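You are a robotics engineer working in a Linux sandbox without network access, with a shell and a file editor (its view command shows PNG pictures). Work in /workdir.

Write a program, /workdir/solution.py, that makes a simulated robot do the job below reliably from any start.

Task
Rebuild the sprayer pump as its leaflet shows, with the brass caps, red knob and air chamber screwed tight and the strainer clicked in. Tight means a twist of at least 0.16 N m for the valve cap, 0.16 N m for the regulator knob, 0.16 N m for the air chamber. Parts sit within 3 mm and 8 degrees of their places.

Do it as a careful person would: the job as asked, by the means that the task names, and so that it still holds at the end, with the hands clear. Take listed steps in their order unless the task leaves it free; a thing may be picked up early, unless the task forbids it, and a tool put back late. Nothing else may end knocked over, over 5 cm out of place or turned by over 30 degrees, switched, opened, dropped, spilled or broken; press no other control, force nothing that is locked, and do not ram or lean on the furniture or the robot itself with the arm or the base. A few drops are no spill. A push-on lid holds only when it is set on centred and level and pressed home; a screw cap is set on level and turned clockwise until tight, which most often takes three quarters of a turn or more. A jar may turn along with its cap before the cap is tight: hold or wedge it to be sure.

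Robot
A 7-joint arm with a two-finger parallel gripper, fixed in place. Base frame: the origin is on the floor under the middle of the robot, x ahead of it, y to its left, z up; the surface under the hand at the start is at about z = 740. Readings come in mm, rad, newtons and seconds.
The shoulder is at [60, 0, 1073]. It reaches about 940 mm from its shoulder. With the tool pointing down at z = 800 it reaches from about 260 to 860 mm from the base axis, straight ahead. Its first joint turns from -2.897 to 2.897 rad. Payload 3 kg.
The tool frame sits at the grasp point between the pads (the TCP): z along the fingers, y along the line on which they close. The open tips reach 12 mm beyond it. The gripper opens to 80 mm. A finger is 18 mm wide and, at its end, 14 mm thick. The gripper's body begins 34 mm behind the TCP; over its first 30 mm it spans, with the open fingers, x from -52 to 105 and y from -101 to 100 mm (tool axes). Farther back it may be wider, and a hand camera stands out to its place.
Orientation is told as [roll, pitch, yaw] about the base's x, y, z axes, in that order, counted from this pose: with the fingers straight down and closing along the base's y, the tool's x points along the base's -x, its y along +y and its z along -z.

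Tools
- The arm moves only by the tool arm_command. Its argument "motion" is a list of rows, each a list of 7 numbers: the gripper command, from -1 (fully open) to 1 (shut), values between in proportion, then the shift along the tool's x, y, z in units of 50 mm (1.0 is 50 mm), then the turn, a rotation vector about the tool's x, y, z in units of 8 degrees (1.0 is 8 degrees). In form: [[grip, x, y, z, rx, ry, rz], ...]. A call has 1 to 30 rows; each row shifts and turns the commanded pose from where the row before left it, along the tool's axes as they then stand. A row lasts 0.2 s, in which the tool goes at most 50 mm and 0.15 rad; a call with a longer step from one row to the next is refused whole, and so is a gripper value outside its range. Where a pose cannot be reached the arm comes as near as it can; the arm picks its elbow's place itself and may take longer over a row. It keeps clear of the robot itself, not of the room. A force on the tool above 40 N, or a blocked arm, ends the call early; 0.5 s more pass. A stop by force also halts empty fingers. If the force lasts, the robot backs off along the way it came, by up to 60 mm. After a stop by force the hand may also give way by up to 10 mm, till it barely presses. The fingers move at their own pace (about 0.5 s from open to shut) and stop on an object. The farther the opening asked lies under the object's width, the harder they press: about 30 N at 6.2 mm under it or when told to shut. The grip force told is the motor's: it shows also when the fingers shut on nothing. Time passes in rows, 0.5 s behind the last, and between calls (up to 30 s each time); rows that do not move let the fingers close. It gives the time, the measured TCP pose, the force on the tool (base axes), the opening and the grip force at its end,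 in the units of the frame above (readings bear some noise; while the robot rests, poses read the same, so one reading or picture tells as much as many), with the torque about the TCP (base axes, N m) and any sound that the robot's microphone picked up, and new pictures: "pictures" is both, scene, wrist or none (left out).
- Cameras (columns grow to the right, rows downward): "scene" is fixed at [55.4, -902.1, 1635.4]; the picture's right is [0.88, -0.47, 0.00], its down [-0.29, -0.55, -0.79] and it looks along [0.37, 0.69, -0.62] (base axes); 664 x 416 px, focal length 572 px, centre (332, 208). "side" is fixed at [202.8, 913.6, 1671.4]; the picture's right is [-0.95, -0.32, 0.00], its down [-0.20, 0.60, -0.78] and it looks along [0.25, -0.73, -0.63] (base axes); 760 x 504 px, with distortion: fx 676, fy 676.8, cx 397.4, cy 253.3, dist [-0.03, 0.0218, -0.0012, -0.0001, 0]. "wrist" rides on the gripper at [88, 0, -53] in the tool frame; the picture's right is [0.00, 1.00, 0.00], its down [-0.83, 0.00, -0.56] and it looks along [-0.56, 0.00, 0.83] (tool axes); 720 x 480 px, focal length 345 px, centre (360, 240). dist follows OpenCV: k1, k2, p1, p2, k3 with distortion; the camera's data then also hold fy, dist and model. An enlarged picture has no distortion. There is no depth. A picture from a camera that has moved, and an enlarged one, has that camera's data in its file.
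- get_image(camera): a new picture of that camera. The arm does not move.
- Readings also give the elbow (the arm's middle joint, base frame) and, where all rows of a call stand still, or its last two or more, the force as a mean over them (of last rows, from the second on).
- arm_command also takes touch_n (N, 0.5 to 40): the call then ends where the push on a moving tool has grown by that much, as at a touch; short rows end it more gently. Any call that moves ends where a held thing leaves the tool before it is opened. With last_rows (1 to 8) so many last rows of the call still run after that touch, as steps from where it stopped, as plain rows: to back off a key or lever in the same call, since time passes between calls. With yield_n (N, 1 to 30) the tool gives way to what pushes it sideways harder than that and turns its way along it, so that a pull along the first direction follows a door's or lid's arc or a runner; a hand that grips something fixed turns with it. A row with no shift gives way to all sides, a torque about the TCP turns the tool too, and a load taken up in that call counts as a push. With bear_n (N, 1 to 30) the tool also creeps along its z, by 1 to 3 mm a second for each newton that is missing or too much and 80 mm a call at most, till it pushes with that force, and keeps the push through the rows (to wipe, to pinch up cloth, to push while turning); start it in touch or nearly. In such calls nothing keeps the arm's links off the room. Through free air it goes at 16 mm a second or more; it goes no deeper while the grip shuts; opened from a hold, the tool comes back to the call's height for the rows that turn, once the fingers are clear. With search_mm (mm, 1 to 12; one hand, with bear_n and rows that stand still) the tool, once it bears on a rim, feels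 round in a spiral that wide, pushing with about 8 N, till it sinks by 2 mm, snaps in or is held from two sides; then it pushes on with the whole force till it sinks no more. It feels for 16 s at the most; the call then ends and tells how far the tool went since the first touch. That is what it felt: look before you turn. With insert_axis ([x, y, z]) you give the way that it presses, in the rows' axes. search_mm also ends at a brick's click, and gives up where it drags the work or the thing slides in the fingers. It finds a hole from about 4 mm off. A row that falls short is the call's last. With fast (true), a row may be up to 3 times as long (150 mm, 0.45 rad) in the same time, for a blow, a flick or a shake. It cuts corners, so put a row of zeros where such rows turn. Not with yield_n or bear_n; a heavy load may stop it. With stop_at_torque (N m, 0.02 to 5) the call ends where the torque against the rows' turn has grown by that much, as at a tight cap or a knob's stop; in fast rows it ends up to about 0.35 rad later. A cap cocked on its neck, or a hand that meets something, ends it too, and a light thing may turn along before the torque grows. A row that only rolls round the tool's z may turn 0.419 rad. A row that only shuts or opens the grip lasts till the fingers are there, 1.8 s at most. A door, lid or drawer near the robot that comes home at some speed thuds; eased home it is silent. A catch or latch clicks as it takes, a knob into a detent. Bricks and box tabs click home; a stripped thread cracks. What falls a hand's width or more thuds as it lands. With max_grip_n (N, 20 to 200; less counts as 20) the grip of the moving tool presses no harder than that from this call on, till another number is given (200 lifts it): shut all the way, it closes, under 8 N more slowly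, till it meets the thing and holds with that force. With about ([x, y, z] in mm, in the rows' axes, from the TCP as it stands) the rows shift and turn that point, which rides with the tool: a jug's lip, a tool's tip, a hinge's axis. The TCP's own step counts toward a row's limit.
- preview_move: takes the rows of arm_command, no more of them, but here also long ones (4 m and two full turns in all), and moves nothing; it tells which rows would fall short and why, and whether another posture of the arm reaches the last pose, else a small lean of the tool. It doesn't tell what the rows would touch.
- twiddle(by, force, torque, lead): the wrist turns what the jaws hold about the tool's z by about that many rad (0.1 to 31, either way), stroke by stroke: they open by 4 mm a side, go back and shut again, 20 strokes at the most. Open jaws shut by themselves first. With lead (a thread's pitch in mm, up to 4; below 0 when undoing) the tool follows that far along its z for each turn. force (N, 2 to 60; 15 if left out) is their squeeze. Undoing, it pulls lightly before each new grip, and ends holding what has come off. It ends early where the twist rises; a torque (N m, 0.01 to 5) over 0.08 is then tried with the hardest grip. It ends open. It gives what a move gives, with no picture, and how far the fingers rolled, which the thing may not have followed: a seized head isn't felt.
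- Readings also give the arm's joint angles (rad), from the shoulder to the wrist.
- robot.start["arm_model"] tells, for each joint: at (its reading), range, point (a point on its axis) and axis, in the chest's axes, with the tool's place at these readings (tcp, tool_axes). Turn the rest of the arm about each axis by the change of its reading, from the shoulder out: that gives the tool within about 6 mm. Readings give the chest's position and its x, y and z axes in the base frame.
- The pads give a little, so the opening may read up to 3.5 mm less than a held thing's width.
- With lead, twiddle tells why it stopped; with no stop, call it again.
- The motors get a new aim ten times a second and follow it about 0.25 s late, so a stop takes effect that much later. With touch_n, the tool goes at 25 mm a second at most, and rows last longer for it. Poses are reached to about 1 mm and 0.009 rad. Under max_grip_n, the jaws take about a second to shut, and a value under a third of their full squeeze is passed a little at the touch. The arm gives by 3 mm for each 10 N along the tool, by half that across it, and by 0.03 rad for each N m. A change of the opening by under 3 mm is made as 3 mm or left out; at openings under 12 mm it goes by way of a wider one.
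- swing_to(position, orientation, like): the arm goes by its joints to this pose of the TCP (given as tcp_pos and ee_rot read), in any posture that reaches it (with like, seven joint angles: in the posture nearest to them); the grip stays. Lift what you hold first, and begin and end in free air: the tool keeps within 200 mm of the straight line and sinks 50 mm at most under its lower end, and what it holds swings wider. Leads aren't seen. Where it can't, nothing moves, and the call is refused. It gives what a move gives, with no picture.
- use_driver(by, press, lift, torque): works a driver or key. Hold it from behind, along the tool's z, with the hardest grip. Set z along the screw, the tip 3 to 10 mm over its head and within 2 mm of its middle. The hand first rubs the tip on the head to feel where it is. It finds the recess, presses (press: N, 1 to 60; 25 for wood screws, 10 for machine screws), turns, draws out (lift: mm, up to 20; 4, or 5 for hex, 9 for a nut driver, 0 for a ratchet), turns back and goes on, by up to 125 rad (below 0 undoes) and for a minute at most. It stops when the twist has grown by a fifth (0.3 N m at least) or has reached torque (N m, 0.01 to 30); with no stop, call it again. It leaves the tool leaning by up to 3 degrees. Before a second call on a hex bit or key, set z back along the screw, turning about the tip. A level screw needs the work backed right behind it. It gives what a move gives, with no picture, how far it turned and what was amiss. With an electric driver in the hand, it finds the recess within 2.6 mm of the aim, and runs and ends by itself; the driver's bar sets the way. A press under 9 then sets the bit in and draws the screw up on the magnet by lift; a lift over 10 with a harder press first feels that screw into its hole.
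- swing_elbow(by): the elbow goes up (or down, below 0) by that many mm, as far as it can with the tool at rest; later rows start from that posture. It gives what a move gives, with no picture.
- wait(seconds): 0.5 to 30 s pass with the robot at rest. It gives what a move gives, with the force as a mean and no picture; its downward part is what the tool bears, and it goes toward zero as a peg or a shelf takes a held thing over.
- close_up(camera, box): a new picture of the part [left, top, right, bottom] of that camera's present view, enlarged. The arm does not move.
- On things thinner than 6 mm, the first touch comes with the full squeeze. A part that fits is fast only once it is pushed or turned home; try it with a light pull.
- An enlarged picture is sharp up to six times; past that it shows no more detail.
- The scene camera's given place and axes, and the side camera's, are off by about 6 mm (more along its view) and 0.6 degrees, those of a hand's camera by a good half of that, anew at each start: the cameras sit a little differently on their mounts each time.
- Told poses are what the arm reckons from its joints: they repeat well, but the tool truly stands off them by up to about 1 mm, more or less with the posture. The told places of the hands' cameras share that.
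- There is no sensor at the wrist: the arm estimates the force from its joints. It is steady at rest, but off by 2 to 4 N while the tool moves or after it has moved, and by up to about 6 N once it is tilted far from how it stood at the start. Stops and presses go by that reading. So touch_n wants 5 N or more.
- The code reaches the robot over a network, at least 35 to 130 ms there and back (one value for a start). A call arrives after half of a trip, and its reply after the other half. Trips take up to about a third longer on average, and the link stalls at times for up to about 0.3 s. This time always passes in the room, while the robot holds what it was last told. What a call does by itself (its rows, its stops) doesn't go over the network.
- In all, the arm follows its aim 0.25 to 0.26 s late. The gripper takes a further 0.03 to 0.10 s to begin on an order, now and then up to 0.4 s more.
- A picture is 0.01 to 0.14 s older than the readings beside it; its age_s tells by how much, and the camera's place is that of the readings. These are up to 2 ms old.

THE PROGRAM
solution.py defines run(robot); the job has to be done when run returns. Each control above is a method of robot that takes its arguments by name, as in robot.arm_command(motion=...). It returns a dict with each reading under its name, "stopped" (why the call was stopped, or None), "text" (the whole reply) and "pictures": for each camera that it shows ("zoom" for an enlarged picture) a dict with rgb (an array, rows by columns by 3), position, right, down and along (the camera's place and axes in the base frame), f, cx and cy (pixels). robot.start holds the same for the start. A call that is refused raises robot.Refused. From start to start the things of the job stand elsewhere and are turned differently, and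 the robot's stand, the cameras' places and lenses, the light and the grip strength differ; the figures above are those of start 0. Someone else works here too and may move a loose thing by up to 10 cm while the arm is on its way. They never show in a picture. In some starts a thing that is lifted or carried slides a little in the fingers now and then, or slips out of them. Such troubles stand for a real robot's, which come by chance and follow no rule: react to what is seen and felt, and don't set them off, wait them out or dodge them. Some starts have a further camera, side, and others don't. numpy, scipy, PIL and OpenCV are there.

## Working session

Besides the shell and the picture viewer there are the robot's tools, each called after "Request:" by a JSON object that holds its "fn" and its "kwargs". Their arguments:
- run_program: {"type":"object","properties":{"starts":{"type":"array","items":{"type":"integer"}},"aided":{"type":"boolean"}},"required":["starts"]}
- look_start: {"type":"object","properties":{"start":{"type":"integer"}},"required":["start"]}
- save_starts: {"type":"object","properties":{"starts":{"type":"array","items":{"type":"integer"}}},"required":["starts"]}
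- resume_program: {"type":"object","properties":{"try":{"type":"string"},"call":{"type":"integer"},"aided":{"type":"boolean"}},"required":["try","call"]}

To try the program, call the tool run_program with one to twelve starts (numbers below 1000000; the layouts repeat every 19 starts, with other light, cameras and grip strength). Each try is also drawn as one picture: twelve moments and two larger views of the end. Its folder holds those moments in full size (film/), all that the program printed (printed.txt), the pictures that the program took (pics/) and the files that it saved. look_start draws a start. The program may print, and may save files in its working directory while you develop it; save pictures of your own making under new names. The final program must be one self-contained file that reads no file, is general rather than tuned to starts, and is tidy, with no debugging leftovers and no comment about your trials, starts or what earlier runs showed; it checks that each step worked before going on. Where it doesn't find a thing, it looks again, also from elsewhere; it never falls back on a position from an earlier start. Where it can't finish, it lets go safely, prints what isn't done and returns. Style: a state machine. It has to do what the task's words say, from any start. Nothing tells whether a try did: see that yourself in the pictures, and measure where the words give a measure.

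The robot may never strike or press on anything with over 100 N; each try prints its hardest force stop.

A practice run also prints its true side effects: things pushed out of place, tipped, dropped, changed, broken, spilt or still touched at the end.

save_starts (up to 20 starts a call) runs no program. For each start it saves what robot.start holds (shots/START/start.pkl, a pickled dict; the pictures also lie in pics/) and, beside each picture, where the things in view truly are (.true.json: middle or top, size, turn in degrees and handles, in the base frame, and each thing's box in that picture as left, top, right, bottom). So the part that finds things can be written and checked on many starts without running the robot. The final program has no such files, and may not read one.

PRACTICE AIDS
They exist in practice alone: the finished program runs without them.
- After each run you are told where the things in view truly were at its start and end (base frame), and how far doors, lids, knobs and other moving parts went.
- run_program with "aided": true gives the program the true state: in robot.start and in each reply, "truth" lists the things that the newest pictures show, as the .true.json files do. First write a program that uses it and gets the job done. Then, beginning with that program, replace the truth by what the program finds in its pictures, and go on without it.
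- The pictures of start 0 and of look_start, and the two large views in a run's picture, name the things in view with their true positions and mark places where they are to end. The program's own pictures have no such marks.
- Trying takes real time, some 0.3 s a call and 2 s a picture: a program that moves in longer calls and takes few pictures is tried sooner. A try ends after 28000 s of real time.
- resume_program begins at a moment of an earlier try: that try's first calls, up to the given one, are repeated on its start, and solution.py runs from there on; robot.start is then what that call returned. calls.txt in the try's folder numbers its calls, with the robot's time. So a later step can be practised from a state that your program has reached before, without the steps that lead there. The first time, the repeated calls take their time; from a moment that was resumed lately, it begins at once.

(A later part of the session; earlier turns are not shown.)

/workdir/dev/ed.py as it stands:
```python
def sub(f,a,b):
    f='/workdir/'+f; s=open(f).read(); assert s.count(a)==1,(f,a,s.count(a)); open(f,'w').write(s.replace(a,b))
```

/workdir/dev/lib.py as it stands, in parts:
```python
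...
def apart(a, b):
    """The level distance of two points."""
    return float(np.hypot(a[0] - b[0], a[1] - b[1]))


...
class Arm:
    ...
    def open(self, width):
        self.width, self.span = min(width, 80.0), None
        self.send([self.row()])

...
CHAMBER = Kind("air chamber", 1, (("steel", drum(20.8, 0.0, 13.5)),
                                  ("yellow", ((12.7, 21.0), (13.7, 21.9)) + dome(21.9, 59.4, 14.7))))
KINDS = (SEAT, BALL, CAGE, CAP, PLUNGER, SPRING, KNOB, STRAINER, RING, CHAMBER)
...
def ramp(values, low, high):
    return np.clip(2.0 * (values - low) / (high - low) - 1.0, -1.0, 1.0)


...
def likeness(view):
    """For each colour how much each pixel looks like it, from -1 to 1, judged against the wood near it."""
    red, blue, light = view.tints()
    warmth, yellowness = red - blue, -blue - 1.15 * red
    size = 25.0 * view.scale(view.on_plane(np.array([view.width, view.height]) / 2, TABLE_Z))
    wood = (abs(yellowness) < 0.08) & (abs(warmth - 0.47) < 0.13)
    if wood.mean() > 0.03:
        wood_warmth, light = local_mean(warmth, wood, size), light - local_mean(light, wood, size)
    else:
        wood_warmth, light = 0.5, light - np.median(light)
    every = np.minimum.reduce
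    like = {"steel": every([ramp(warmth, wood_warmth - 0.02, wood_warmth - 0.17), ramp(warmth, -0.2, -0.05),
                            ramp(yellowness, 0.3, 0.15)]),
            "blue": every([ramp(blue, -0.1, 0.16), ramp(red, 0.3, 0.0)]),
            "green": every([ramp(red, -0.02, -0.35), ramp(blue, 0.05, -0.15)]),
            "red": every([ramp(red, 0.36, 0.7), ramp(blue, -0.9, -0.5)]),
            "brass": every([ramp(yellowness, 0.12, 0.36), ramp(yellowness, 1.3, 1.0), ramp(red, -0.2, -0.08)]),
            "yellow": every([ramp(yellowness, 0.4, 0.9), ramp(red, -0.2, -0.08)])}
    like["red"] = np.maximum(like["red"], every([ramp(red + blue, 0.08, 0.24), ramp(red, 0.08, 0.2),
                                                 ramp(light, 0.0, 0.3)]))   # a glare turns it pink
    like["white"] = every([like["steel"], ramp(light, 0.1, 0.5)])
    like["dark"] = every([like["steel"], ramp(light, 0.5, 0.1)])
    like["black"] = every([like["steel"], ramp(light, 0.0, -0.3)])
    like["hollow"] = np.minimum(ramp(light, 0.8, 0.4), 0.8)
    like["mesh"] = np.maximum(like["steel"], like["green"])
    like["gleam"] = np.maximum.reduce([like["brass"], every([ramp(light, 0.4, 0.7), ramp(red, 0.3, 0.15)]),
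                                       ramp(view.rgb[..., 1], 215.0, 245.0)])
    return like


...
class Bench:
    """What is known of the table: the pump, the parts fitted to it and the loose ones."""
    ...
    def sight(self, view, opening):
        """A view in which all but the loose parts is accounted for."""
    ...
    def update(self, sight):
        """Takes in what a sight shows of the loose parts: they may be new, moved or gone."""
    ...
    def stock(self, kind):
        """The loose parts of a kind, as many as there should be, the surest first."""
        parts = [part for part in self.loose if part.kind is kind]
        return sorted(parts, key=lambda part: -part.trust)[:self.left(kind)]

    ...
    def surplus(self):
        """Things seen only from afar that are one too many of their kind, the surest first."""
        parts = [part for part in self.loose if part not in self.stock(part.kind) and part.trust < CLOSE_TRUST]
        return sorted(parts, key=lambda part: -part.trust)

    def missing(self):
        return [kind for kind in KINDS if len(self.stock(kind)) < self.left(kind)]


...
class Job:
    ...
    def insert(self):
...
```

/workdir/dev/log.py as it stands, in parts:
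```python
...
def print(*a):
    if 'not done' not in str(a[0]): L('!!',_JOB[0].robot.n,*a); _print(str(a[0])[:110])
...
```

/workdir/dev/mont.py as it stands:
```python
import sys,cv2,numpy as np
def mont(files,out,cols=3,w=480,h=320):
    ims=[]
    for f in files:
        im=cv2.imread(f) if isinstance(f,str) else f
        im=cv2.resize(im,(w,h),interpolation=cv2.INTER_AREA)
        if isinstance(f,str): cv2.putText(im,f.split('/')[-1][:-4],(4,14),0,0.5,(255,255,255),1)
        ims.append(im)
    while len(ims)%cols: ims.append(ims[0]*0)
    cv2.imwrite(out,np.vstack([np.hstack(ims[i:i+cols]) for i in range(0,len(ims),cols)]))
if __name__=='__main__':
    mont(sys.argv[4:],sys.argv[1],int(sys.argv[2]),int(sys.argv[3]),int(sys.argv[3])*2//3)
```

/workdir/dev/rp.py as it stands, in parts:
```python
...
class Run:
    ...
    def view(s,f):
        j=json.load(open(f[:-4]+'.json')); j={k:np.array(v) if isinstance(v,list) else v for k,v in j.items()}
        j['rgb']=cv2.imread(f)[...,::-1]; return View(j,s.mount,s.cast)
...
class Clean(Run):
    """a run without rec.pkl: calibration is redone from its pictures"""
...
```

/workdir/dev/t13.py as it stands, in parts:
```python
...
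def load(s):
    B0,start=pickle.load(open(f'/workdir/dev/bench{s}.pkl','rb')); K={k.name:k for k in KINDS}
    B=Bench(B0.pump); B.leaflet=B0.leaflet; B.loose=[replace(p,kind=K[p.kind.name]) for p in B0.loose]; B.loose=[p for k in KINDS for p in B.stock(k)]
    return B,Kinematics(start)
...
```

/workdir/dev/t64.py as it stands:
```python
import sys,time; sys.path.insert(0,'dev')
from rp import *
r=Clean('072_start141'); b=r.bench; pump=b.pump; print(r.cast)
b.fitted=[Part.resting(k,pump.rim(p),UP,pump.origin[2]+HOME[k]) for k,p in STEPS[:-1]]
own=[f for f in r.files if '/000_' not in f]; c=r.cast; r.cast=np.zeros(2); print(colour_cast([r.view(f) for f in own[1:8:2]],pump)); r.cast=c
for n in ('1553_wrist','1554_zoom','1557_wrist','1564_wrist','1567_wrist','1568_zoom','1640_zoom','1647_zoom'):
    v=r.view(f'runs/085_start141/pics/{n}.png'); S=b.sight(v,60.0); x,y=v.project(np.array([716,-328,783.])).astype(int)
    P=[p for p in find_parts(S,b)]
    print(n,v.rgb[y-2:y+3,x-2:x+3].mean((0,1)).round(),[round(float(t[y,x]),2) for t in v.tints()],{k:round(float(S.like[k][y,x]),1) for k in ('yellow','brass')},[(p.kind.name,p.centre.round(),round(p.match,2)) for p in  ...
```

```bash
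cd /workdir && sed -n 1,420p src/70_job.py
```

```text
# ------------------------------------------------------------------------------------- the job

VALVES = ("valve 1", "valve 2", "valve 3")
STEPS = ([(kind, port) for kind in (SEAT, BALL) for port in (*VALVES, "regulator")]
         + [(kind, port) for kind in (CAGE, CAP) for port in VALVES]
         + [(PLUNGER, "regulator"), (SPRING, "regulator"), (KNOB, "regulator"), (STRAINER, "inlet"),
            (RING, "chamber"), (CHAMBER, "chamber")])
# The height of each kind's foot over the table once it is fitted.
HOME = {SEAT: 22.2, BALL: 28.3, CAGE: 31.2, CAP: 35.0, PLUNGER: 43.8, SPRING: 54.3, KNOB: 42.0, STRAINER: 26.1,
        RING: 35.3, CHAMBER: 39.0}
# The height of the foot at which the hand stops, for the kinds that are then turned or pressed home.
SET_ON = {CAP: 40.0, KNOB: 48.0, CHAMBER: 44.3, STRAINER: 27.3}
SCREWED = (CAP, KNOB, CHAMBER)
DROPPED = (SEAT, BALL, CAGE, RING)      # these are let go with the fingertips on the port's rim
# What a sunken part shows once it is home: circles that have or lack a colour.
# Each is (colour, least likeness, height, radius, whether it has the colour).
MARKS = {SEAT: (("blue", 0.0, 9.0, 8.5, True), ("blue", 0.3, 9.0, 13.5, False), ("blue", 0.7, 4.5, 2.0, False)),
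         BALL: (("blue", 0.0, 2.9, 6.7, False),),
         RING: (("black", -0.95, 3.0, 17.5, True), ("black", 0.0, 11.7, 13.0, False))}
SEATED = 2.0            # a held part that stays higher than this over its place has met something
LEANS = (0.075, 0.125)  # the lean of the plunger and spring that is aimed for, and the most that will do
LEAD = 2.0              # the pitch of the threads
STROKE = (-1.5, 1.0)    # the last joint's angles between which the hand turns a part, well clear of its ends
STROKES = 14            # far more than any of the threads takes
TWIST = 0.3             # N m; what the threads are tightened to
LEAST_TWIST = 0.2       # N m; what they must then be felt to bear
BOUNCE = 220.0          # a part that is lost nearer than this to the pump's middle may have come to lie on it
PATIENCE = 16           # setbacks in one step before the job is given up
# Camera places (pump's frame), yaws and pitches.
PORT_VIEWS = (((-70.0, 0.0, 200.0), 0.0, 0.0), ((20.0, -75.0, 240.0), 1.5, 0.5), ((-10.0, 0.0, 290.0), 0.0, 0.3),
              ((20.0, 75.0, 240.0), -1.5, 0.5))
TABLE_VIEWS = ([((-5.0, y, 330.0), 0.0, 0.0) for y in (300.0, 20.0, -270.0)]
               + [((-200.0, y, 380.0), 0.0, 0.38) for y in (-270.0, 20.0, 300.0)])
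FURTHER_VIEWS = ([((x, y, 260.0), 1.57, 0.45) for x, y in (
    (-120.0, 330.0), (60.0, 330.0), (60.0, 130.0), (-120.0, 130.0),
    (-120.0, -90.0), (60.0, -90.0), (60.0, -330.0), (-120.0, -330.0))]
    + [((-290.0, y, 300.0), 0.0, 0.58) for y in (-400.0, -130.0, 150.0)])


class State(Enum):
    FIND_PUMP = auto()      # locates the pump and calibrates the hand camera on its ports
    SURVEY = auto()         # looks the table over for the loose parts
    CHOOSE = auto()         # picks out the part to take next
    EXAMINE = auto()        # measures it from close by
    PICK = auto()           # takes it
    PUT_DOWN = auto()       # stands it up, or puts it where it is easier to get at
    INSERT = auto()         # brings it to its port
    SCREW = auto()          # turns it tight
    PRESS = auto()          # pushes it till it clicks
    CHECK = auto()          # makes sure that it is home
    STRAIGHTEN = auto()     # sets the plunger and its spring upright
    NUDGE = auto()          # helps a seat or the ring down if it has stuck on the way
    REGRIP = auto()         # puts the fingers round any other part that is not home, or may have come loose
    TAKE_OFF = auto()       # takes it off again
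    SEARCH = auto()         # looks for a part that has fallen on the pump
    DRAG = auto()           # draws a seat out of a nook
    SHOVE = auto()          # pushes a taller part out of one
    RESCUE = auto()         # takes it from there
    RECOVER = auto()        # gets the hand clear after a setback
    LEAVE = auto()          # lets go and goes up
    END = auto()


class Job:
    """The state machine: each state is a method that gives the next state."""

    def __init__(self, robot):
        self.robot, self.arm, self.kinematics = robot, Arm(robot), Kinematics(robot.start)
        self.mount, self.cast = np.zeros(6), np.zeros(2)
        self.bench = self.planner = None
        self.calibrated = self.surveyed = False
        self.first_looks = []               # poses round the pump, with what they showed before any part was touched
        self.todo, self.setbacks = list(STEPS), 0
        self.part = self.grasp = None       # the part in question and how it is taken
        self.out_of_turn = False            # whether it is only moved, before its own step is due
        self.doubted = None                 # where it stood when it last seemed to have been moved
        self.held = None                    # the same part in the tool's frame, while it is in the hand
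        self.at_port = False                # whether it may have been left at its port
        self.fast = False                   # whether it has been felt to be tight, or heard to click
        self.lost_at = None                 # where to look first for a part that has gone
        self.tried = []                     # the poses in which the hand has tried to rescue it

    def run(self):
        state = State.FIND_PUMP
        while state is not State.END:
            try:
                state = getattr(self, state.name.lower())()
            except Exception as trouble:    # whatever went wrong, the hand must still be got clear
                print(f"{state.name.lower()}: {trouble}")
                self.arm.take_stock()
                self.setbacks += 1
                state = State.END if state is State.LEAVE else State.RECOVER
            if self.setbacks > PATIENCE and state not in (State.LEAVE, State.END):
                state = State.LEAVE
        for kind, port in self.todo:
            print(f"not done: the {kind.name} at the {port} port")

    # ---- looking and moving

    def picture(self):
        return View(self.robot.get_image(camera="wrist")["pictures"]["wrist"], self.mount, self.cast)

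    def zoom(self, points, margin=0.0):
        """An enlarged picture of some points and what lies within a margin round them."""
        eye = self.arm.pos + self.arm.axes @ (CAMERA_AT + CAMERA_AXES @ self.mount[:3])
        seen = (points - eye) @ self.arm.axes @ CAMERA_AXES
        wide = self.robot.start["pictures"]["wrist"]
        pixels = (wide["cx"], wide["cy"]) + wide["f"] * seen[:, :2] / seen[:, 2:]
        pad, size = wide["f"] * margin / seen[:, 2].mean(), np.array(np.shape(wide["rgb"])[1::-1])
        low = np.clip(pixels.min(axis=0) - pad, 0, size - 40)
        high = np.clip(pixels.max(axis=0) + pad, low + 40, size)
        reply = self.robot.close_up(camera="wrist", box=[int(v) for v in (*low, *high)])
        return View(reply["pictures"]["zoom"], self.mount, self.cast)

    def sight_of(self, part, margin):
        return self.bench.sight(self.zoom(part.points(), margin), self.arm.opening)

    def travel(self, goal, opening=None, rest=2):
        """Goes to a pose over everything in the way, and comes down to it gently."""
        arm = self.arm
        widest = max(arm.opening, opening or 0.0)
        poses = self.planner.route(arm.aim, goal, widest, self.held)
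        if poses is None:
            self.withdraw()
            poses = self.planner.route(arm.aim, goal, widest, self.held)
        if poses is None:
            raise Trouble("there is no free way")
        step = 45.0 if self.held is None else 30.0
        if poses[0][2] > arm.aim[2] + 1.0:
            arm.follow(poses[0], step=20.0)
        arm.width = arm.width if opening is None else opening
        if poses[-1][2] > goal[2] + 1.0:
            arm.follow(*poses, step=step, rest=1)
            arm.follow(goal, step=5.0, rest=rest, touch_n=14.0)
        else:
            arm.follow(*poses, goal, step=step, rest=rest)

    def withdraw(self):
        """Goes up and swings the arm into an easy posture."""
        arm = self.arm
        arm.rise(max(TABLE_Z + 210.0 - arm.aim[2], 1.0), step=20.0)
        arm.aim = make_pose(level(bearing(arm.pos)) * 500.0 + UP * (TABLE_Z + 260.0), bearing(arm.pos))
        arm.anchor(self.kinematics.solve(arm.aim))

    def regain_posture(self):
        """Swings the arm into its usual posture; by way of an easy one, if it finds no way on the spot."""
        pose = self.arm.aim.copy()
        try:
            self.arm.anchor(self.kinematics.solve(pose))
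        except self.robot.Refused:
            self.withdraw()
            self.travel(pose)

    def look_at(self, spot, height, yaw=None):
        """Takes the camera over a spot, and there lets the arm regain its usual posture.

        After a setback it stands off to one side or another, since a glare may have spoilt the last look.
        """
        arm = self.arm
        yaw = bearing(spot) + np.clip(arm.aim[3] - bearing(spot), -1.6, 3.2) if yaw is None else yaw
        off = level(2.4 * self.setbacks / 0.5) * 25.0 * (self.setbacks > 1.0)
        self.travel(self.planner.look_pose(spot, yaw, 60.0, height, off), 60.0)
        posture = self.kinematics.solve(arm.aim)
        if posture is not None and abs(posture - arm.joints).max() > 0.35:
            self.regain_posture()

    def hover(self, eye, yaw, pitch):
        """Takes the camera to a place high over the table, drawn in as far as the reach demands."""
        pump = self.bench.pump
        pose = camera_pose(pump.place(eye), pump.heading + yaw, pitch)
        for _ in range(20):
            if self.kinematics.reaches_past(pose, 15.0):
                break
            pose[:3] -= 10.0 * level(bearing(pose))
        self.travel(pose, 80.0)

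    def carried(self):
        """The held part, in the base frame."""
        return in_room(self.held, self.arm.pos, self.arm.axes)

    def release(self, width):
        """Lets the held part go and rises clear of it."""
        arm, top = self.arm, self.carried().points()[:, 2].max()
        arm.open(width)
        self.held = None
        arm.rise(max(top + TIP + 8.0 - arm.pos[2], 8.0))

    def fitted_part(self, step=None):
        """The part of a step, by default of the present one, where it is to end."""
        kind, port = step or self.todo[0]
        return Part.resting(kind, self.bench.pump.rim(port), UP, self.bench.pump.origin[2] + HOME[kind])

    def over_port(self, height, yaw, opening):
        """Brings the empty fingertips to a height over the rim of the present step's port."""
        rim = self.bench.pump.rim(self.todo[0][1])
        self.travel(make_pose(rim + UP * (height + TIP), yaw_at(rim, yaw)), opening)
        return rim

    # ---- finding things

    def find_pump(self):
        arm = self.arm
        arm.rise(max(TABLE_Z + 200.0 - arm.aim[2], 1.0), step=30.0)
        arm.anchor()
        views = [View(self.robot.start["pictures"][camera]) for camera in ("wrist", "scene")]
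        if self.setbacks:
            side = (0.0, 0.5, -0.5)[self.setbacks % 3]
            arm.follow(make_pose(at_height(level(side) * 520.0, 1120.0), side), rest=2)
            views = [self.picture(), View(self.robot.get_image(camera="scene")["pictures"]["scene"])]
        _, pump = max(map(spot_pump, views), key=lambda found: found[0])
        if pump is None:
            raise Trouble("the pump is not in sight")
        self.bench = Bench(pump)
        self.planner, views, self.first_looks = Planner(self.kinematics, self.bench), [], []
        for eye, yaw, pitch in PORT_VIEWS:
            self.hover(eye, yaw, pitch)
            views.append(self.zoom(pump.place(corners((-65.0, -105.0, 20.0), (65.0, 105.0, 55.0)))))
            self.first_looks.append((arm.aim.copy(), self.picture()))
        wide_views = [view for _, view in self.first_looks]
        cast = colour_cast(wide_views, pump)
        for view in views + wide_views:
            view.cast = cast
        pump, mount, agree = calibrate(views, pump)
        if agree < 0.7:
            raise Trouble("the pump's ports are not where they seemed")
        for view in wide_views:
            view.remount(mount)
        self.bench.pump, self.mount, self.cast, self.calibrated, self.setbacks = pump, mount, cast, True, 0
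        return State.SURVEY

    def survey(self):
        """Looks where a part was lost, then over the table, then from other sides, till no part is missing."""
        bench, places = self.bench, TABLE_VIEWS + FURTHER_VIEWS
        if not self.surveyed:
            views = []
            for place in TABLE_VIEWS:
                self.hover(*place)
                views.append(self.picture())
            bench.leaflet = Leaflet.find([Sight(view, 80.0) for view in views[:3]], bench.pump)
            for view in views:
                bench.update(bench.sight(view, 80.0))
            self.surveyed, places = True, FURTHER_VIEWS
        if self.lost_at is not None:
            spot, self.lost_at = at_height(self.lost_at, bench.pump.origin[2]), None
            self.look_at(spot, 280.0)
            bench.update(bench.sight(self.picture(), 60.0))
            if self.part.kind in bench.missing() and apart(spot, bench.pump.origin) < BOUNCE:
                return State.SEARCH
        for place in places:
            if not bench.missing():
                break
            self.hover(*place)
            bench.update(bench.sight(self.picture(), 80.0))
        return State.CHOOSE

    def choose(self):
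        """Takes on the easiest part of the kind that is due, or else one that has to be moved first."""
        if not self.todo:
            return State.LEAVE
        planner, (kind, _) = self.planner, self.todo[0]
        stock = self.bench.stock(kind)
        if not stock and self.bench.surplus() and self.setbacks < 6.0:      # it may have been taken for another kind
            self.grasp, self.part, self.out_of_turn = None, replace(self.bench.surplus()[0], kind=kind), False
            return State.EXAMINE
        if not stock:
            self.bench.refuted, self.at_port = [], True     # it may have fallen into its place
            self.setbacks += 1
            raise Trouble(f"no {kind.name} is in sight")

        def options(parts, shift_only):
            self.out_of_turn = shift_only
            return [(grasp, part) for part in parts if (grasp := planner.grasp(part, shift_only=shift_only))]

        found = (options(self.walled_in_later(), True) or options(stock, False)
                 or options([blocker for part in stock for blocker in planner.blockers(part)], True))
        if found:
            self.grasp, self.part = max(found, key=lambda o: (o[0].purpose is Purpose.FIT, o[0].merit + o[1].trust))
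        else:
            print(f"no {kind.name} seems within reach")
            self.grasp, self.part, self.out_of_turn, planner.thorough = None, stock[0], False, True
            self.setbacks += 1
            if self.setbacks > 2.0 and kind in self.bench.upset:
                return self.lose(self.part.centre)
        return State.EXAMINE

    def walled_in_later(self):
        """The parts of the last steps that the arm could not get at over the tall knob and strainer."""
        if self.setbacks > 3 or (KNOB, "regulator") not in self.todo[1:]:
            return []
        fitted = [self.fitted_part(step) for step in STEPS[:-1]]
        later = Planner(self.kinematics, replace(self.bench, loose=[], fitted=fitted))
        return [part for kind in (STRAINER, CHAMBER) for part in self.bench.stock(kind) if later.grasp(part) is None]

    def examine(self):
        """Looks at the chosen part and its neighbours from close by, and plans the grasp anew."""
        bench, guess, yaw = self.bench, self.part, self.grasp and self.grasp.pose[3]
        self.look_at(guess.centre, 180.0, yaw)
        bench.update(bench.sight(self.picture(), self.arm.opening))
        sight = self.sight_of(guess, 22.0)
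        shapes = [part for part in find_parts(sight, bench) if overlap(part, guess)] + [replace(guess, match=0.0)]
        found = [part for shape in shapes if (part := by_pattern(shape, sight, bench)).match > 0.4]
        bench.swap([part for part in bench.loose if overlap(part, guess)])
        if not found:
            print(f"the {guess.kind.name} is not where it was")
            bench.refuted += [guess] if guess.match and guess.trust < CLOSE_TRUST else []
            self.setbacks += 0.5
            return self.lose(guess.centre) if guess.kind in bench.missing() else State.SURVEY
        part = found[0]
        if part.kind in LIES_FROM and not part.lying:
            part.axis = -UP if shows_foot(replace(part, axis=UP), sight.view) else UP
        self.part = replace(part, trust=part.match * 1.5)
        self.note("exam", sight)
        bench.swap([], [self.part])
        if part.kind is not guess.kind:
            self.setbacks += 0.5
            return State.SURVEY
        if part.lying and part.kind in LIES_FROM:
            self.tell_ends(guess.axis)
        self.grasp = self.planner.grasp(self.part, yaw, self.out_of_turn)
        return State.PICK if self.grasp else State.CHOOSE

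    def tell_ends(self, likely):
        """Finds out which end of a lying cage, cap or knob is its top, by a slanting look at one of them."""
        part = self.part
        part.axis = np.copysign(1.0, part.axis @ likely) * part.axis
        for end in (part.axis, -part.axis):
            pose = camera_pose(part.centre + 185.0 * UP + 125.0 * end, yaw_at(part.centre, np.arctan2(*-end[1::-1])))
            if self.planner.can_look_from(pose, 60.0):
                self.travel(pose, 60.0)
                part.axis = -end if shows_foot(replace(part, axis=end), self.zoom(part.points(), 14.0)) else end
                self.note(f"ends {part.axis.round(1)}")
                return

    # ---- handling a part

    def pick(self):
        part = self.part
        self.come_over()
        sight = self.sight_of(part, 12.0)
        self.bench.hide_foreground(sight, part)
        self.note("pre", sight)
        if has_moved(part, sight) and (self.doubted is None or apart(self.doubted, part.centre) > 1.5):
            print(f"the {part.kind.name} seems to have been moved")
            self.doubted = part.centre
            self.setbacks += 0.5
            return State.EXAMINE
        self.straddle()
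        self.lift()
        return State.INSERT if self.grasp.purpose is Purpose.FIT else State.PUT_DOWN

    def come_over(self):
        """Brings the open fingers just over the part."""
        grasp = self.grasp
        clear = self.bench.terrain(4.0).shortfall(placed(hand_points(grasp.opening), grasp.pose))
        above = max(clear, self.part.points()[:, 2].max() - grasp.pose[2] + TIP + 6.0)
        self.travel(raised(grasp.pose, above), grasp.opening)

    def straddle(self):
        """Lowers them round it. For the flat ring they go on till they touch what it lies on."""
        arm = self.arm
        if arm.lower(self.grasp.pose[2] + 2.0, 9.0, 5.0):
            raise Trouble("the fingers have met something")
        arm.rise(-2.0, rest=1)
        arm.settle(self.grasp.pose[:3], 0.4)
        if self.part.kind is RING:
            floor = self.part.bottom + lowest_tip(arm.aim[4])
            if arm.land(floor - 1.5, 6.0) > floor + 2.2:
                raise Trouble("the fingers stand on the ring or on something beside it")
            arm.ease_off()

    def lift(self):
        arm, part = self.arm, self.part
        if not arm.close(self.grasp.span):
            raise Trouble(f"the fingers hold no {part.kind.name}")
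        self.held = in_hand(part, arm.pos, arm.axes)
        if abs(self.held.centre[1]) < RING_WALL / 2:
            self.held.centre[1] = 0.0           # the fingers have centred it
        self.bench.swap([part])
        arm.rise(12.0, step=6.0)

    def put_down(self):
        arm, pose = self.arm, self.free_place()
        self.travel(raised(pose, 20.0))
        self.note("down")
        arm.lower(pose[2] - 0.5, 6.0, 1.5)
        part = self.planner.come_to_rest(self.carried(), self.grasp.purpose)
        if part.kind is RING and not self.part.match:       # it may stand on its edge, so it is tipped over
            arm.open(20.0)
            arm.follow(arm.aim + (*tool_axes(pose[3])[:, 1] * 18.0, 0.0, 0.0), step=4.0, rest=3)
        self.release(self.grasp.opening + 2.0)
        self.setbacks += 0.5
        if not self.part.match:     # it has not been seen how it sat in the fingers
            self.lost_at = part.centre
            return State.SURVEY
        self.bench.swap([], [part])
        return State.CHOOSE

    def free_place(self):
        """The pose in which to put the held part down, after a look at what may have been moved there meanwhile."""
        arm, bench, start = self.arm, self.bench, self.arm.aim.copy()
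        self.travel(raised(self.planner.put_down(self.held, self.grasp, start), 90.0))
        sight = bench.sight(self.picture(), arm.opening)
        sight.hidden |= sight.covered(self.carried().points(), 6.0)
        near = [part for part in find_parts(sight, bench) if part.match > 0.4 and apart(part.centre, arm.pos) < 160.0]
        self.note("near", (sight, near))
        return Planner(self.kinematics, replace(bench, loose=bench.loose + near)).put_down(self.held, self.grasp, start)

    def insert(self):
        arm, bench, (kind, port) = self.arm, self.bench, self.todo[0]
        rim, reach = bench.pump.rim(port), self.held.at(0.0)[2]
        tops = [part.at(part.kind.height)[2] for part in bench.fitted if apart(part.centre, rim) < 10.0]
        entry = max([rim[2], *tops])
        foot, opening = bench.pump.origin[2] + SET_ON.get(kind, HOME[kind]), self.grasp.span + 6.0
        if kind in DROPPED:
            foot = max(foot, rim[2] + TIP - reach)
            opening = 16.0 if kind is RING else max(opening, 2.0 * NECK_RADIUS + 5.0)
        pose = self.planner.stance(self.held, at_height(rim, foot), opening, arm.aim[3])
        self.travel(raised(pose, entry - foot + 13.0), rest=1)
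        self.note("over")
```

```bash
cd /workdir && python - <<'E'
import cv2,numpy as np
fs=['1553_wrist','1554_zoom','1567_wrist','1568_zoom','1640_zoom','1647_zoom']
ims=[cv2.resize(cv2.imread(f'runs/085_start141/pics/{n}.png'),(480,320)) for n in fs]
cv2.imwrite('dev/m.png',np.vstack([np.hstack(ims[:3]),np.hstack(ims[3:])]))
E
```

```text
(no output)
```

View /workdir/dev/m.png

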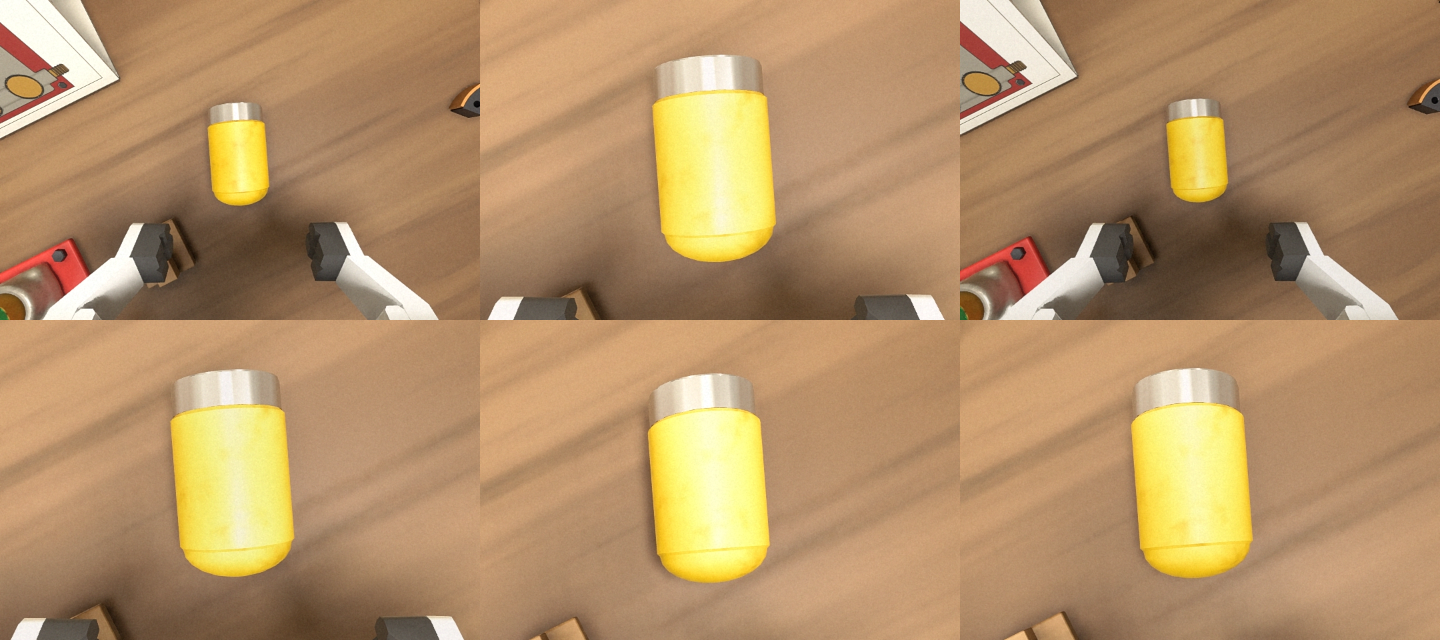

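```bash
cd /workdir && cat dev/t63.py; python - <<'E'
import pickle; print(pickle.load(open('dev/withpics.pkl','rb')))
E
cp dev/lib.py dev/lib_old.py
python - <<'E'
import sys; sys.path.insert(0,'dev')
from ed import sub
sub('src/45_station.py','''                                                 ramp(light, 0.0, 0.3)]))   # a glare turns it pink
''','''                                                 ramp(light, 0.0, 0.3)]))   # a glare turns it pink
    like["yellow"] = np.maximum(like["yellow"], every([ramp(yellowness, 0.08, 0.3), ramp(red, -0.2, -0.08),
                                                       ramp(view.rgb[..., 1], 205.0, 235.0)]))      # and this pale
''')
E
./build.sh; timeout 300 python dev/t64.py
```

```text
import sys,time; sys.path.insert(0,'dev')
from rp import *
r=Clean('072_start141'); b=r.bench; pump=b.pump
st=pickle.load(open('shots/0/start.pkl','rb')); K=Kinematics(st); P=Planner(K,b); P.thorough=True
def fitted(step):
    kind,port=step; return Part.resting(kind,pump.rim(port),UP,pump.origin[2]+HOME[kind])
b.fitted=[fitted(s) for s in STEPS[:-2]]
own=[f for f in r.files if '/000_' not in f]
bef=[r.view(f) for f in own[1:8:2]]
rings=[]
for ns in ((904,906,909,912),(925,927,930,933),(881,884,887,890)):
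    try: views=[r.view(r.d+f'/pics/{n}_wrist.png') for n in ns]
    except Exception as e: print(e); continue
    S=Stray(RING,bef,views,b); c=S.cloud(); rings.append(S.ring(c.mean(axis=0)))
rings+=[Part(RING,pump.place(p),UP) for p in ((0,31,23),(3,45,23),(-3,-31,23),(0,-50,23),(0,70,23))]
for ring in rings:
    print('ring',pump.local(ring.centre).round(1),ring.axis.round(2))
    cloud=ring.rings([(2.0,15.7),(2.0,19.7)],72); tried=[]
    for i in range(2):
        t=time.time(); g=P.fishing(cloud,holds_on_ring(ring),tried)
        if g is None: print('  NONE'); break
        tried+=[g.pose]*2
        held=in_hand(ring,g.pose[:3],tool_axes(*g.pose[3:]))
        sh=held.rings([(0.7*4,RING_WALL)]); s=sh[np.linalg.norm(sh*(3,1,0),axis=1).argmin()]
        print('  ',pump.local(g.pose[:3]).round(1),g.pose[3:].round(2),'span',g.span,'open',g.opening,'merit',round(g.merit,1),'shoulder',s.round(1),round(time.time()-t),'s')
['runs/048_start100', 'runs/048_start96', 'runs/048_start97', 'runs/067_start101', 'runs/067_start102', 'runs/067_start103', 'runs/069_start104', 'runs/069_start105', 'runs/049_start106', 'runs/068_start107', 'runs/069_start108', 'runs/067_start109', 'runs/067_start110', 'runs/067_start111', 'runs/067_start112', 'runs/067_start113', 'runs/060_start114', 'runs/060_start115', 'runs/060_start116', 'runs/061_start117', 'runs/060_start118', 'runs/060_start119', 'runs/060_start120', 'runs/060_start121', 'runs/061_start122', 'runs/060_start123', 'runs/060_start124', 'runs/071_start125', 'runs/071_start126', 'runs/070_start127', 'runs/070_start128', 'runs/070_start129', 'runs/071_start130', 'runs/070_start131', 'runs/070_start132', 'runs/070_start133', 'runs/070_start134', 'runs/071_start135', 'runs/070_start136', 'runs/072_start137', 'runs/072_start138', 'runs/072_start139',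 'runs/072_start140', 'runs/072_start141', 'runs/072_start142', 'runs/072_start143', 'runs/072_start144', 'runs/072_start145', 'runs/072_start146', 'runs/072_start147', 'runs/072_start148']
[ 0.00854231 -0.00849243]
[ 0.00863815 -0.00927397]
1553_wrist [254. 251. 148.] [0.0, -0.49, 5.56] {'yellow': 1.0, 'brass': 1.0} [('air chamber', array([ 724., -330.,  762.]), 0.84)]
1554_zoom [252. 248. 204.] [0.0, -0.19, 5.55] {'yellow': -0.1, 'brass': -0.5} [('air chamber', array([ 724., -330.,  762.]), 0.83)]
1557_wrist [254. 254. 168.] [-0.01, -0.37, 5.57] {'yellow': 1.0, 'brass': 1.0} [('air chamber', array([ 724., -330.,  762.]), 0.81)]
1564_wrist [255. 232.  99.] [0.08, -0.79, 5.49] {'yellow': 0.9, 'brass': 1.0} [('air chamber', array([ 724., -331.,  762.]), 0.86)]
1567_wrist [244. 227. 131.] [0.06, -0.52, 5.47] {'yellow': 0.7, 'brass': 1.0} [('air chamber', array([ 724., -330.,  762.]), 0.74)]
1568_zoom [246. 241. 192.] [0.01, -0.21, 5.51] {'yellow': 0.0, 'brass': -0.4} [('air chamber', array([ 724., -330.,  762.]), 0.8)]
1640_zoom [254. 254. 200.] [-0.01, -0.22, 5.57] {'yellow': 0.4, 'brass': -0.0} [('air chamber', array([ 724., -330.,  762.]), 0.85)]
1647_zoom [253. 249. 171.] [0.01, -0.35, 5.55] {'yellow': 1.0, 'brass': 0.9} [('air chamber', array([ 724., -330.,  762.]), 0.85)]
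```

```bash
cd /workdir && cat > dev/t65.py <<'E'
import sys,time; sys.path.insert(0,'dev')
from rp import *
import lib, lib_old
new=lib.likeness; old=lib_old.likeness
runs=pickle.load(open('dev/withpics.pkl','rb'))[int(sys.argv[1])::2]
for d in runs:
    r=Clean(d.split('/')[1]); out=[]
    for f in (old,new):
        lib.likeness=f; b=Bench(r.bench.pump,r.bench.leaflet)
        for p in r.table: b.update(b.sight(r.view(p),80.0))
        out.append(b)
    s=lambda b:([k.name for k in b.missing()],[(p.kind.name,p.centre[:2].round().tolist()) for p in b.surplus()],[round(p.match,2) for p in b.stock(CHAMBER)])
    d2=[p.kind.name for k in KINDS for p in out[0].stock(k) if not any(apart(p.centre,q.centre)<3 for q in out[1].stock(k))]
    print(d[5:],s(out[0]),'|',s(out[1]),d2,flush=True)
E
(timeout 560 python dev/t65.py 0 > dev/o0.txt 2>&1 &) ; timeout 560 python dev/t65.py 1 > dev/o1.txt 2>&1; sleep 10; cat dev/o0.txt dev/o1.txt | cut -c1-220
```

```text
048_start100 ([], [], [0.82]) | ([], [], [0.82]) []
048_start97 ([], [], [0.67]) | ([], [], [0.69]) []
067_start102 ([], [], [0.79]) | ([], [], [0.79]) []
069_start104 ([], [], [0.86]) | ([], [], [0.86]) []
049_start106 ([], [], [0.92]) | ([], [], [0.92]) []
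069_start108 ([], [], [0.8]) | ([], [], [0.8]) []
067_start110 ([], [], [0.73]) | ([], [], [0.77]) []
067_start112 ([], [], [0.81]) | ([], [], [0.81]) []
060_start114 ([], [], [0.82]) | ([], [], [0.82]) []
060_start116 ([], [], [0.76]) | ([], [], [0.76]) []
060_start118 ([], [], [0.79]) | ([], [], [0.79]) []
060_start120 ([], [], [0.93]) | ([], [], [0.93]) []
061_start122 ([], [], [0.81]) | ([], [], [0.81]) []
060_start124 ([], [], [0.84]) | ([], [], [0.85]) []
071_start126 ([], [], [0.84]) | ([], [], [0.84]) []
070_start128 ([], [], [0.91]) | ([], [], [0.91]) []
071_start130 ([], [], [0.9]) | ([], [], [0.9]) []
070_start132 ([], [], [0.85]) | ([], [], [0.85]) []
070_start134 ([], [], [0.88]) | ([], [], [0.88]) []
070_start136 ([], [], [0.9]) | ([], [], [0.9]) []
072_start138 ([], [], [0.77]) | ([], [], [0.77]) []
072_start140 ([], [('valve ball', [376.0, 398.0])], [0.76]) | ([], [('valve ball', [376.0, 398.0])], [0.76]) []
072_start142 ([], [], [0.91]) | ([], [], [0.91]) []
072_start144 (['regulator spring'], [('valve cage', [495.0, 127.0])], [0.85]) | (['regulator spring'], [('valve cage', [495.0, 127.0])], [0.85]) []
048_start96 ([], [], [0.87]) | ([], [], [0.87]) []
067_start101 (['regulator spring'], [('valve cage', [787.0, 195.0])], [0.92]) | (['regulator spring'], [('valve cage', [787.0, 195.0])], [0.92]) []
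067_start103 ([], [], [0.84]) | ([], [], [0.84]) []
069_start105 ([], [], [0.87]) | ([], [], [0.87]) []
068_start107 ([], [], [0.9]) | ([], [], [0.9]) []
067_start109 ([], [], [0.91]) | ([], [], [0.91]) []
067_start111 ([], [], [0.86]) | ([], [], [0.86]) []
067_start113 ([], [], [0.83]) | ([], [], [0.83]) []
060_start115 ([], [], [0.86]) | ([], [], [0.86]) []
061_start117 ([], [], [0.86]) | ([], [], [0.86]) []
060_start119 (['regulator spring'], [('valve cage', [804.0, 180.0])], [0.79]) | (['regulator spring'], [('valve cage', [804.0, 180.0])], [0.79]) []
060_start121 ([], [], [0.77]) | ([], [], [0.77]) []
060_start123 ([], [], [0.89]) | ([], [], [0.89]) []
071_start125 ([], [], [0.89]) | ([], [], [0.89]) []
070_start127 ([], [], [0.78]) | ([], [], [0.78]) []
070_start129 ([], [], [0.83]) | ([], [], [0.83]) []
070_start131 ([], [], [0.81]) | ([], [], [0.81]) []
070_start133 ([], [], [0.77]) | ([], [], [0.77]) []
071_start135 ([], [], [0.89]) | ([], [], [0.89]) []
072_start137 ([], [], [0.84]) | ([], [], [0.84]) []
072_start139 ([], [], [0.92]) | ([], [], [0.92]) []
072_start141 ([], [], [0.84]) | ([], [], [0.85]) []
072_start143 ([], [], [0.87]) | ([], [], [0.87]) []
072_start145 ([], [], [0.78]) | ([], [], [0.78]) []
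072_start147 ([], [], [0.91]) | ([], [], [0.91]) []
```

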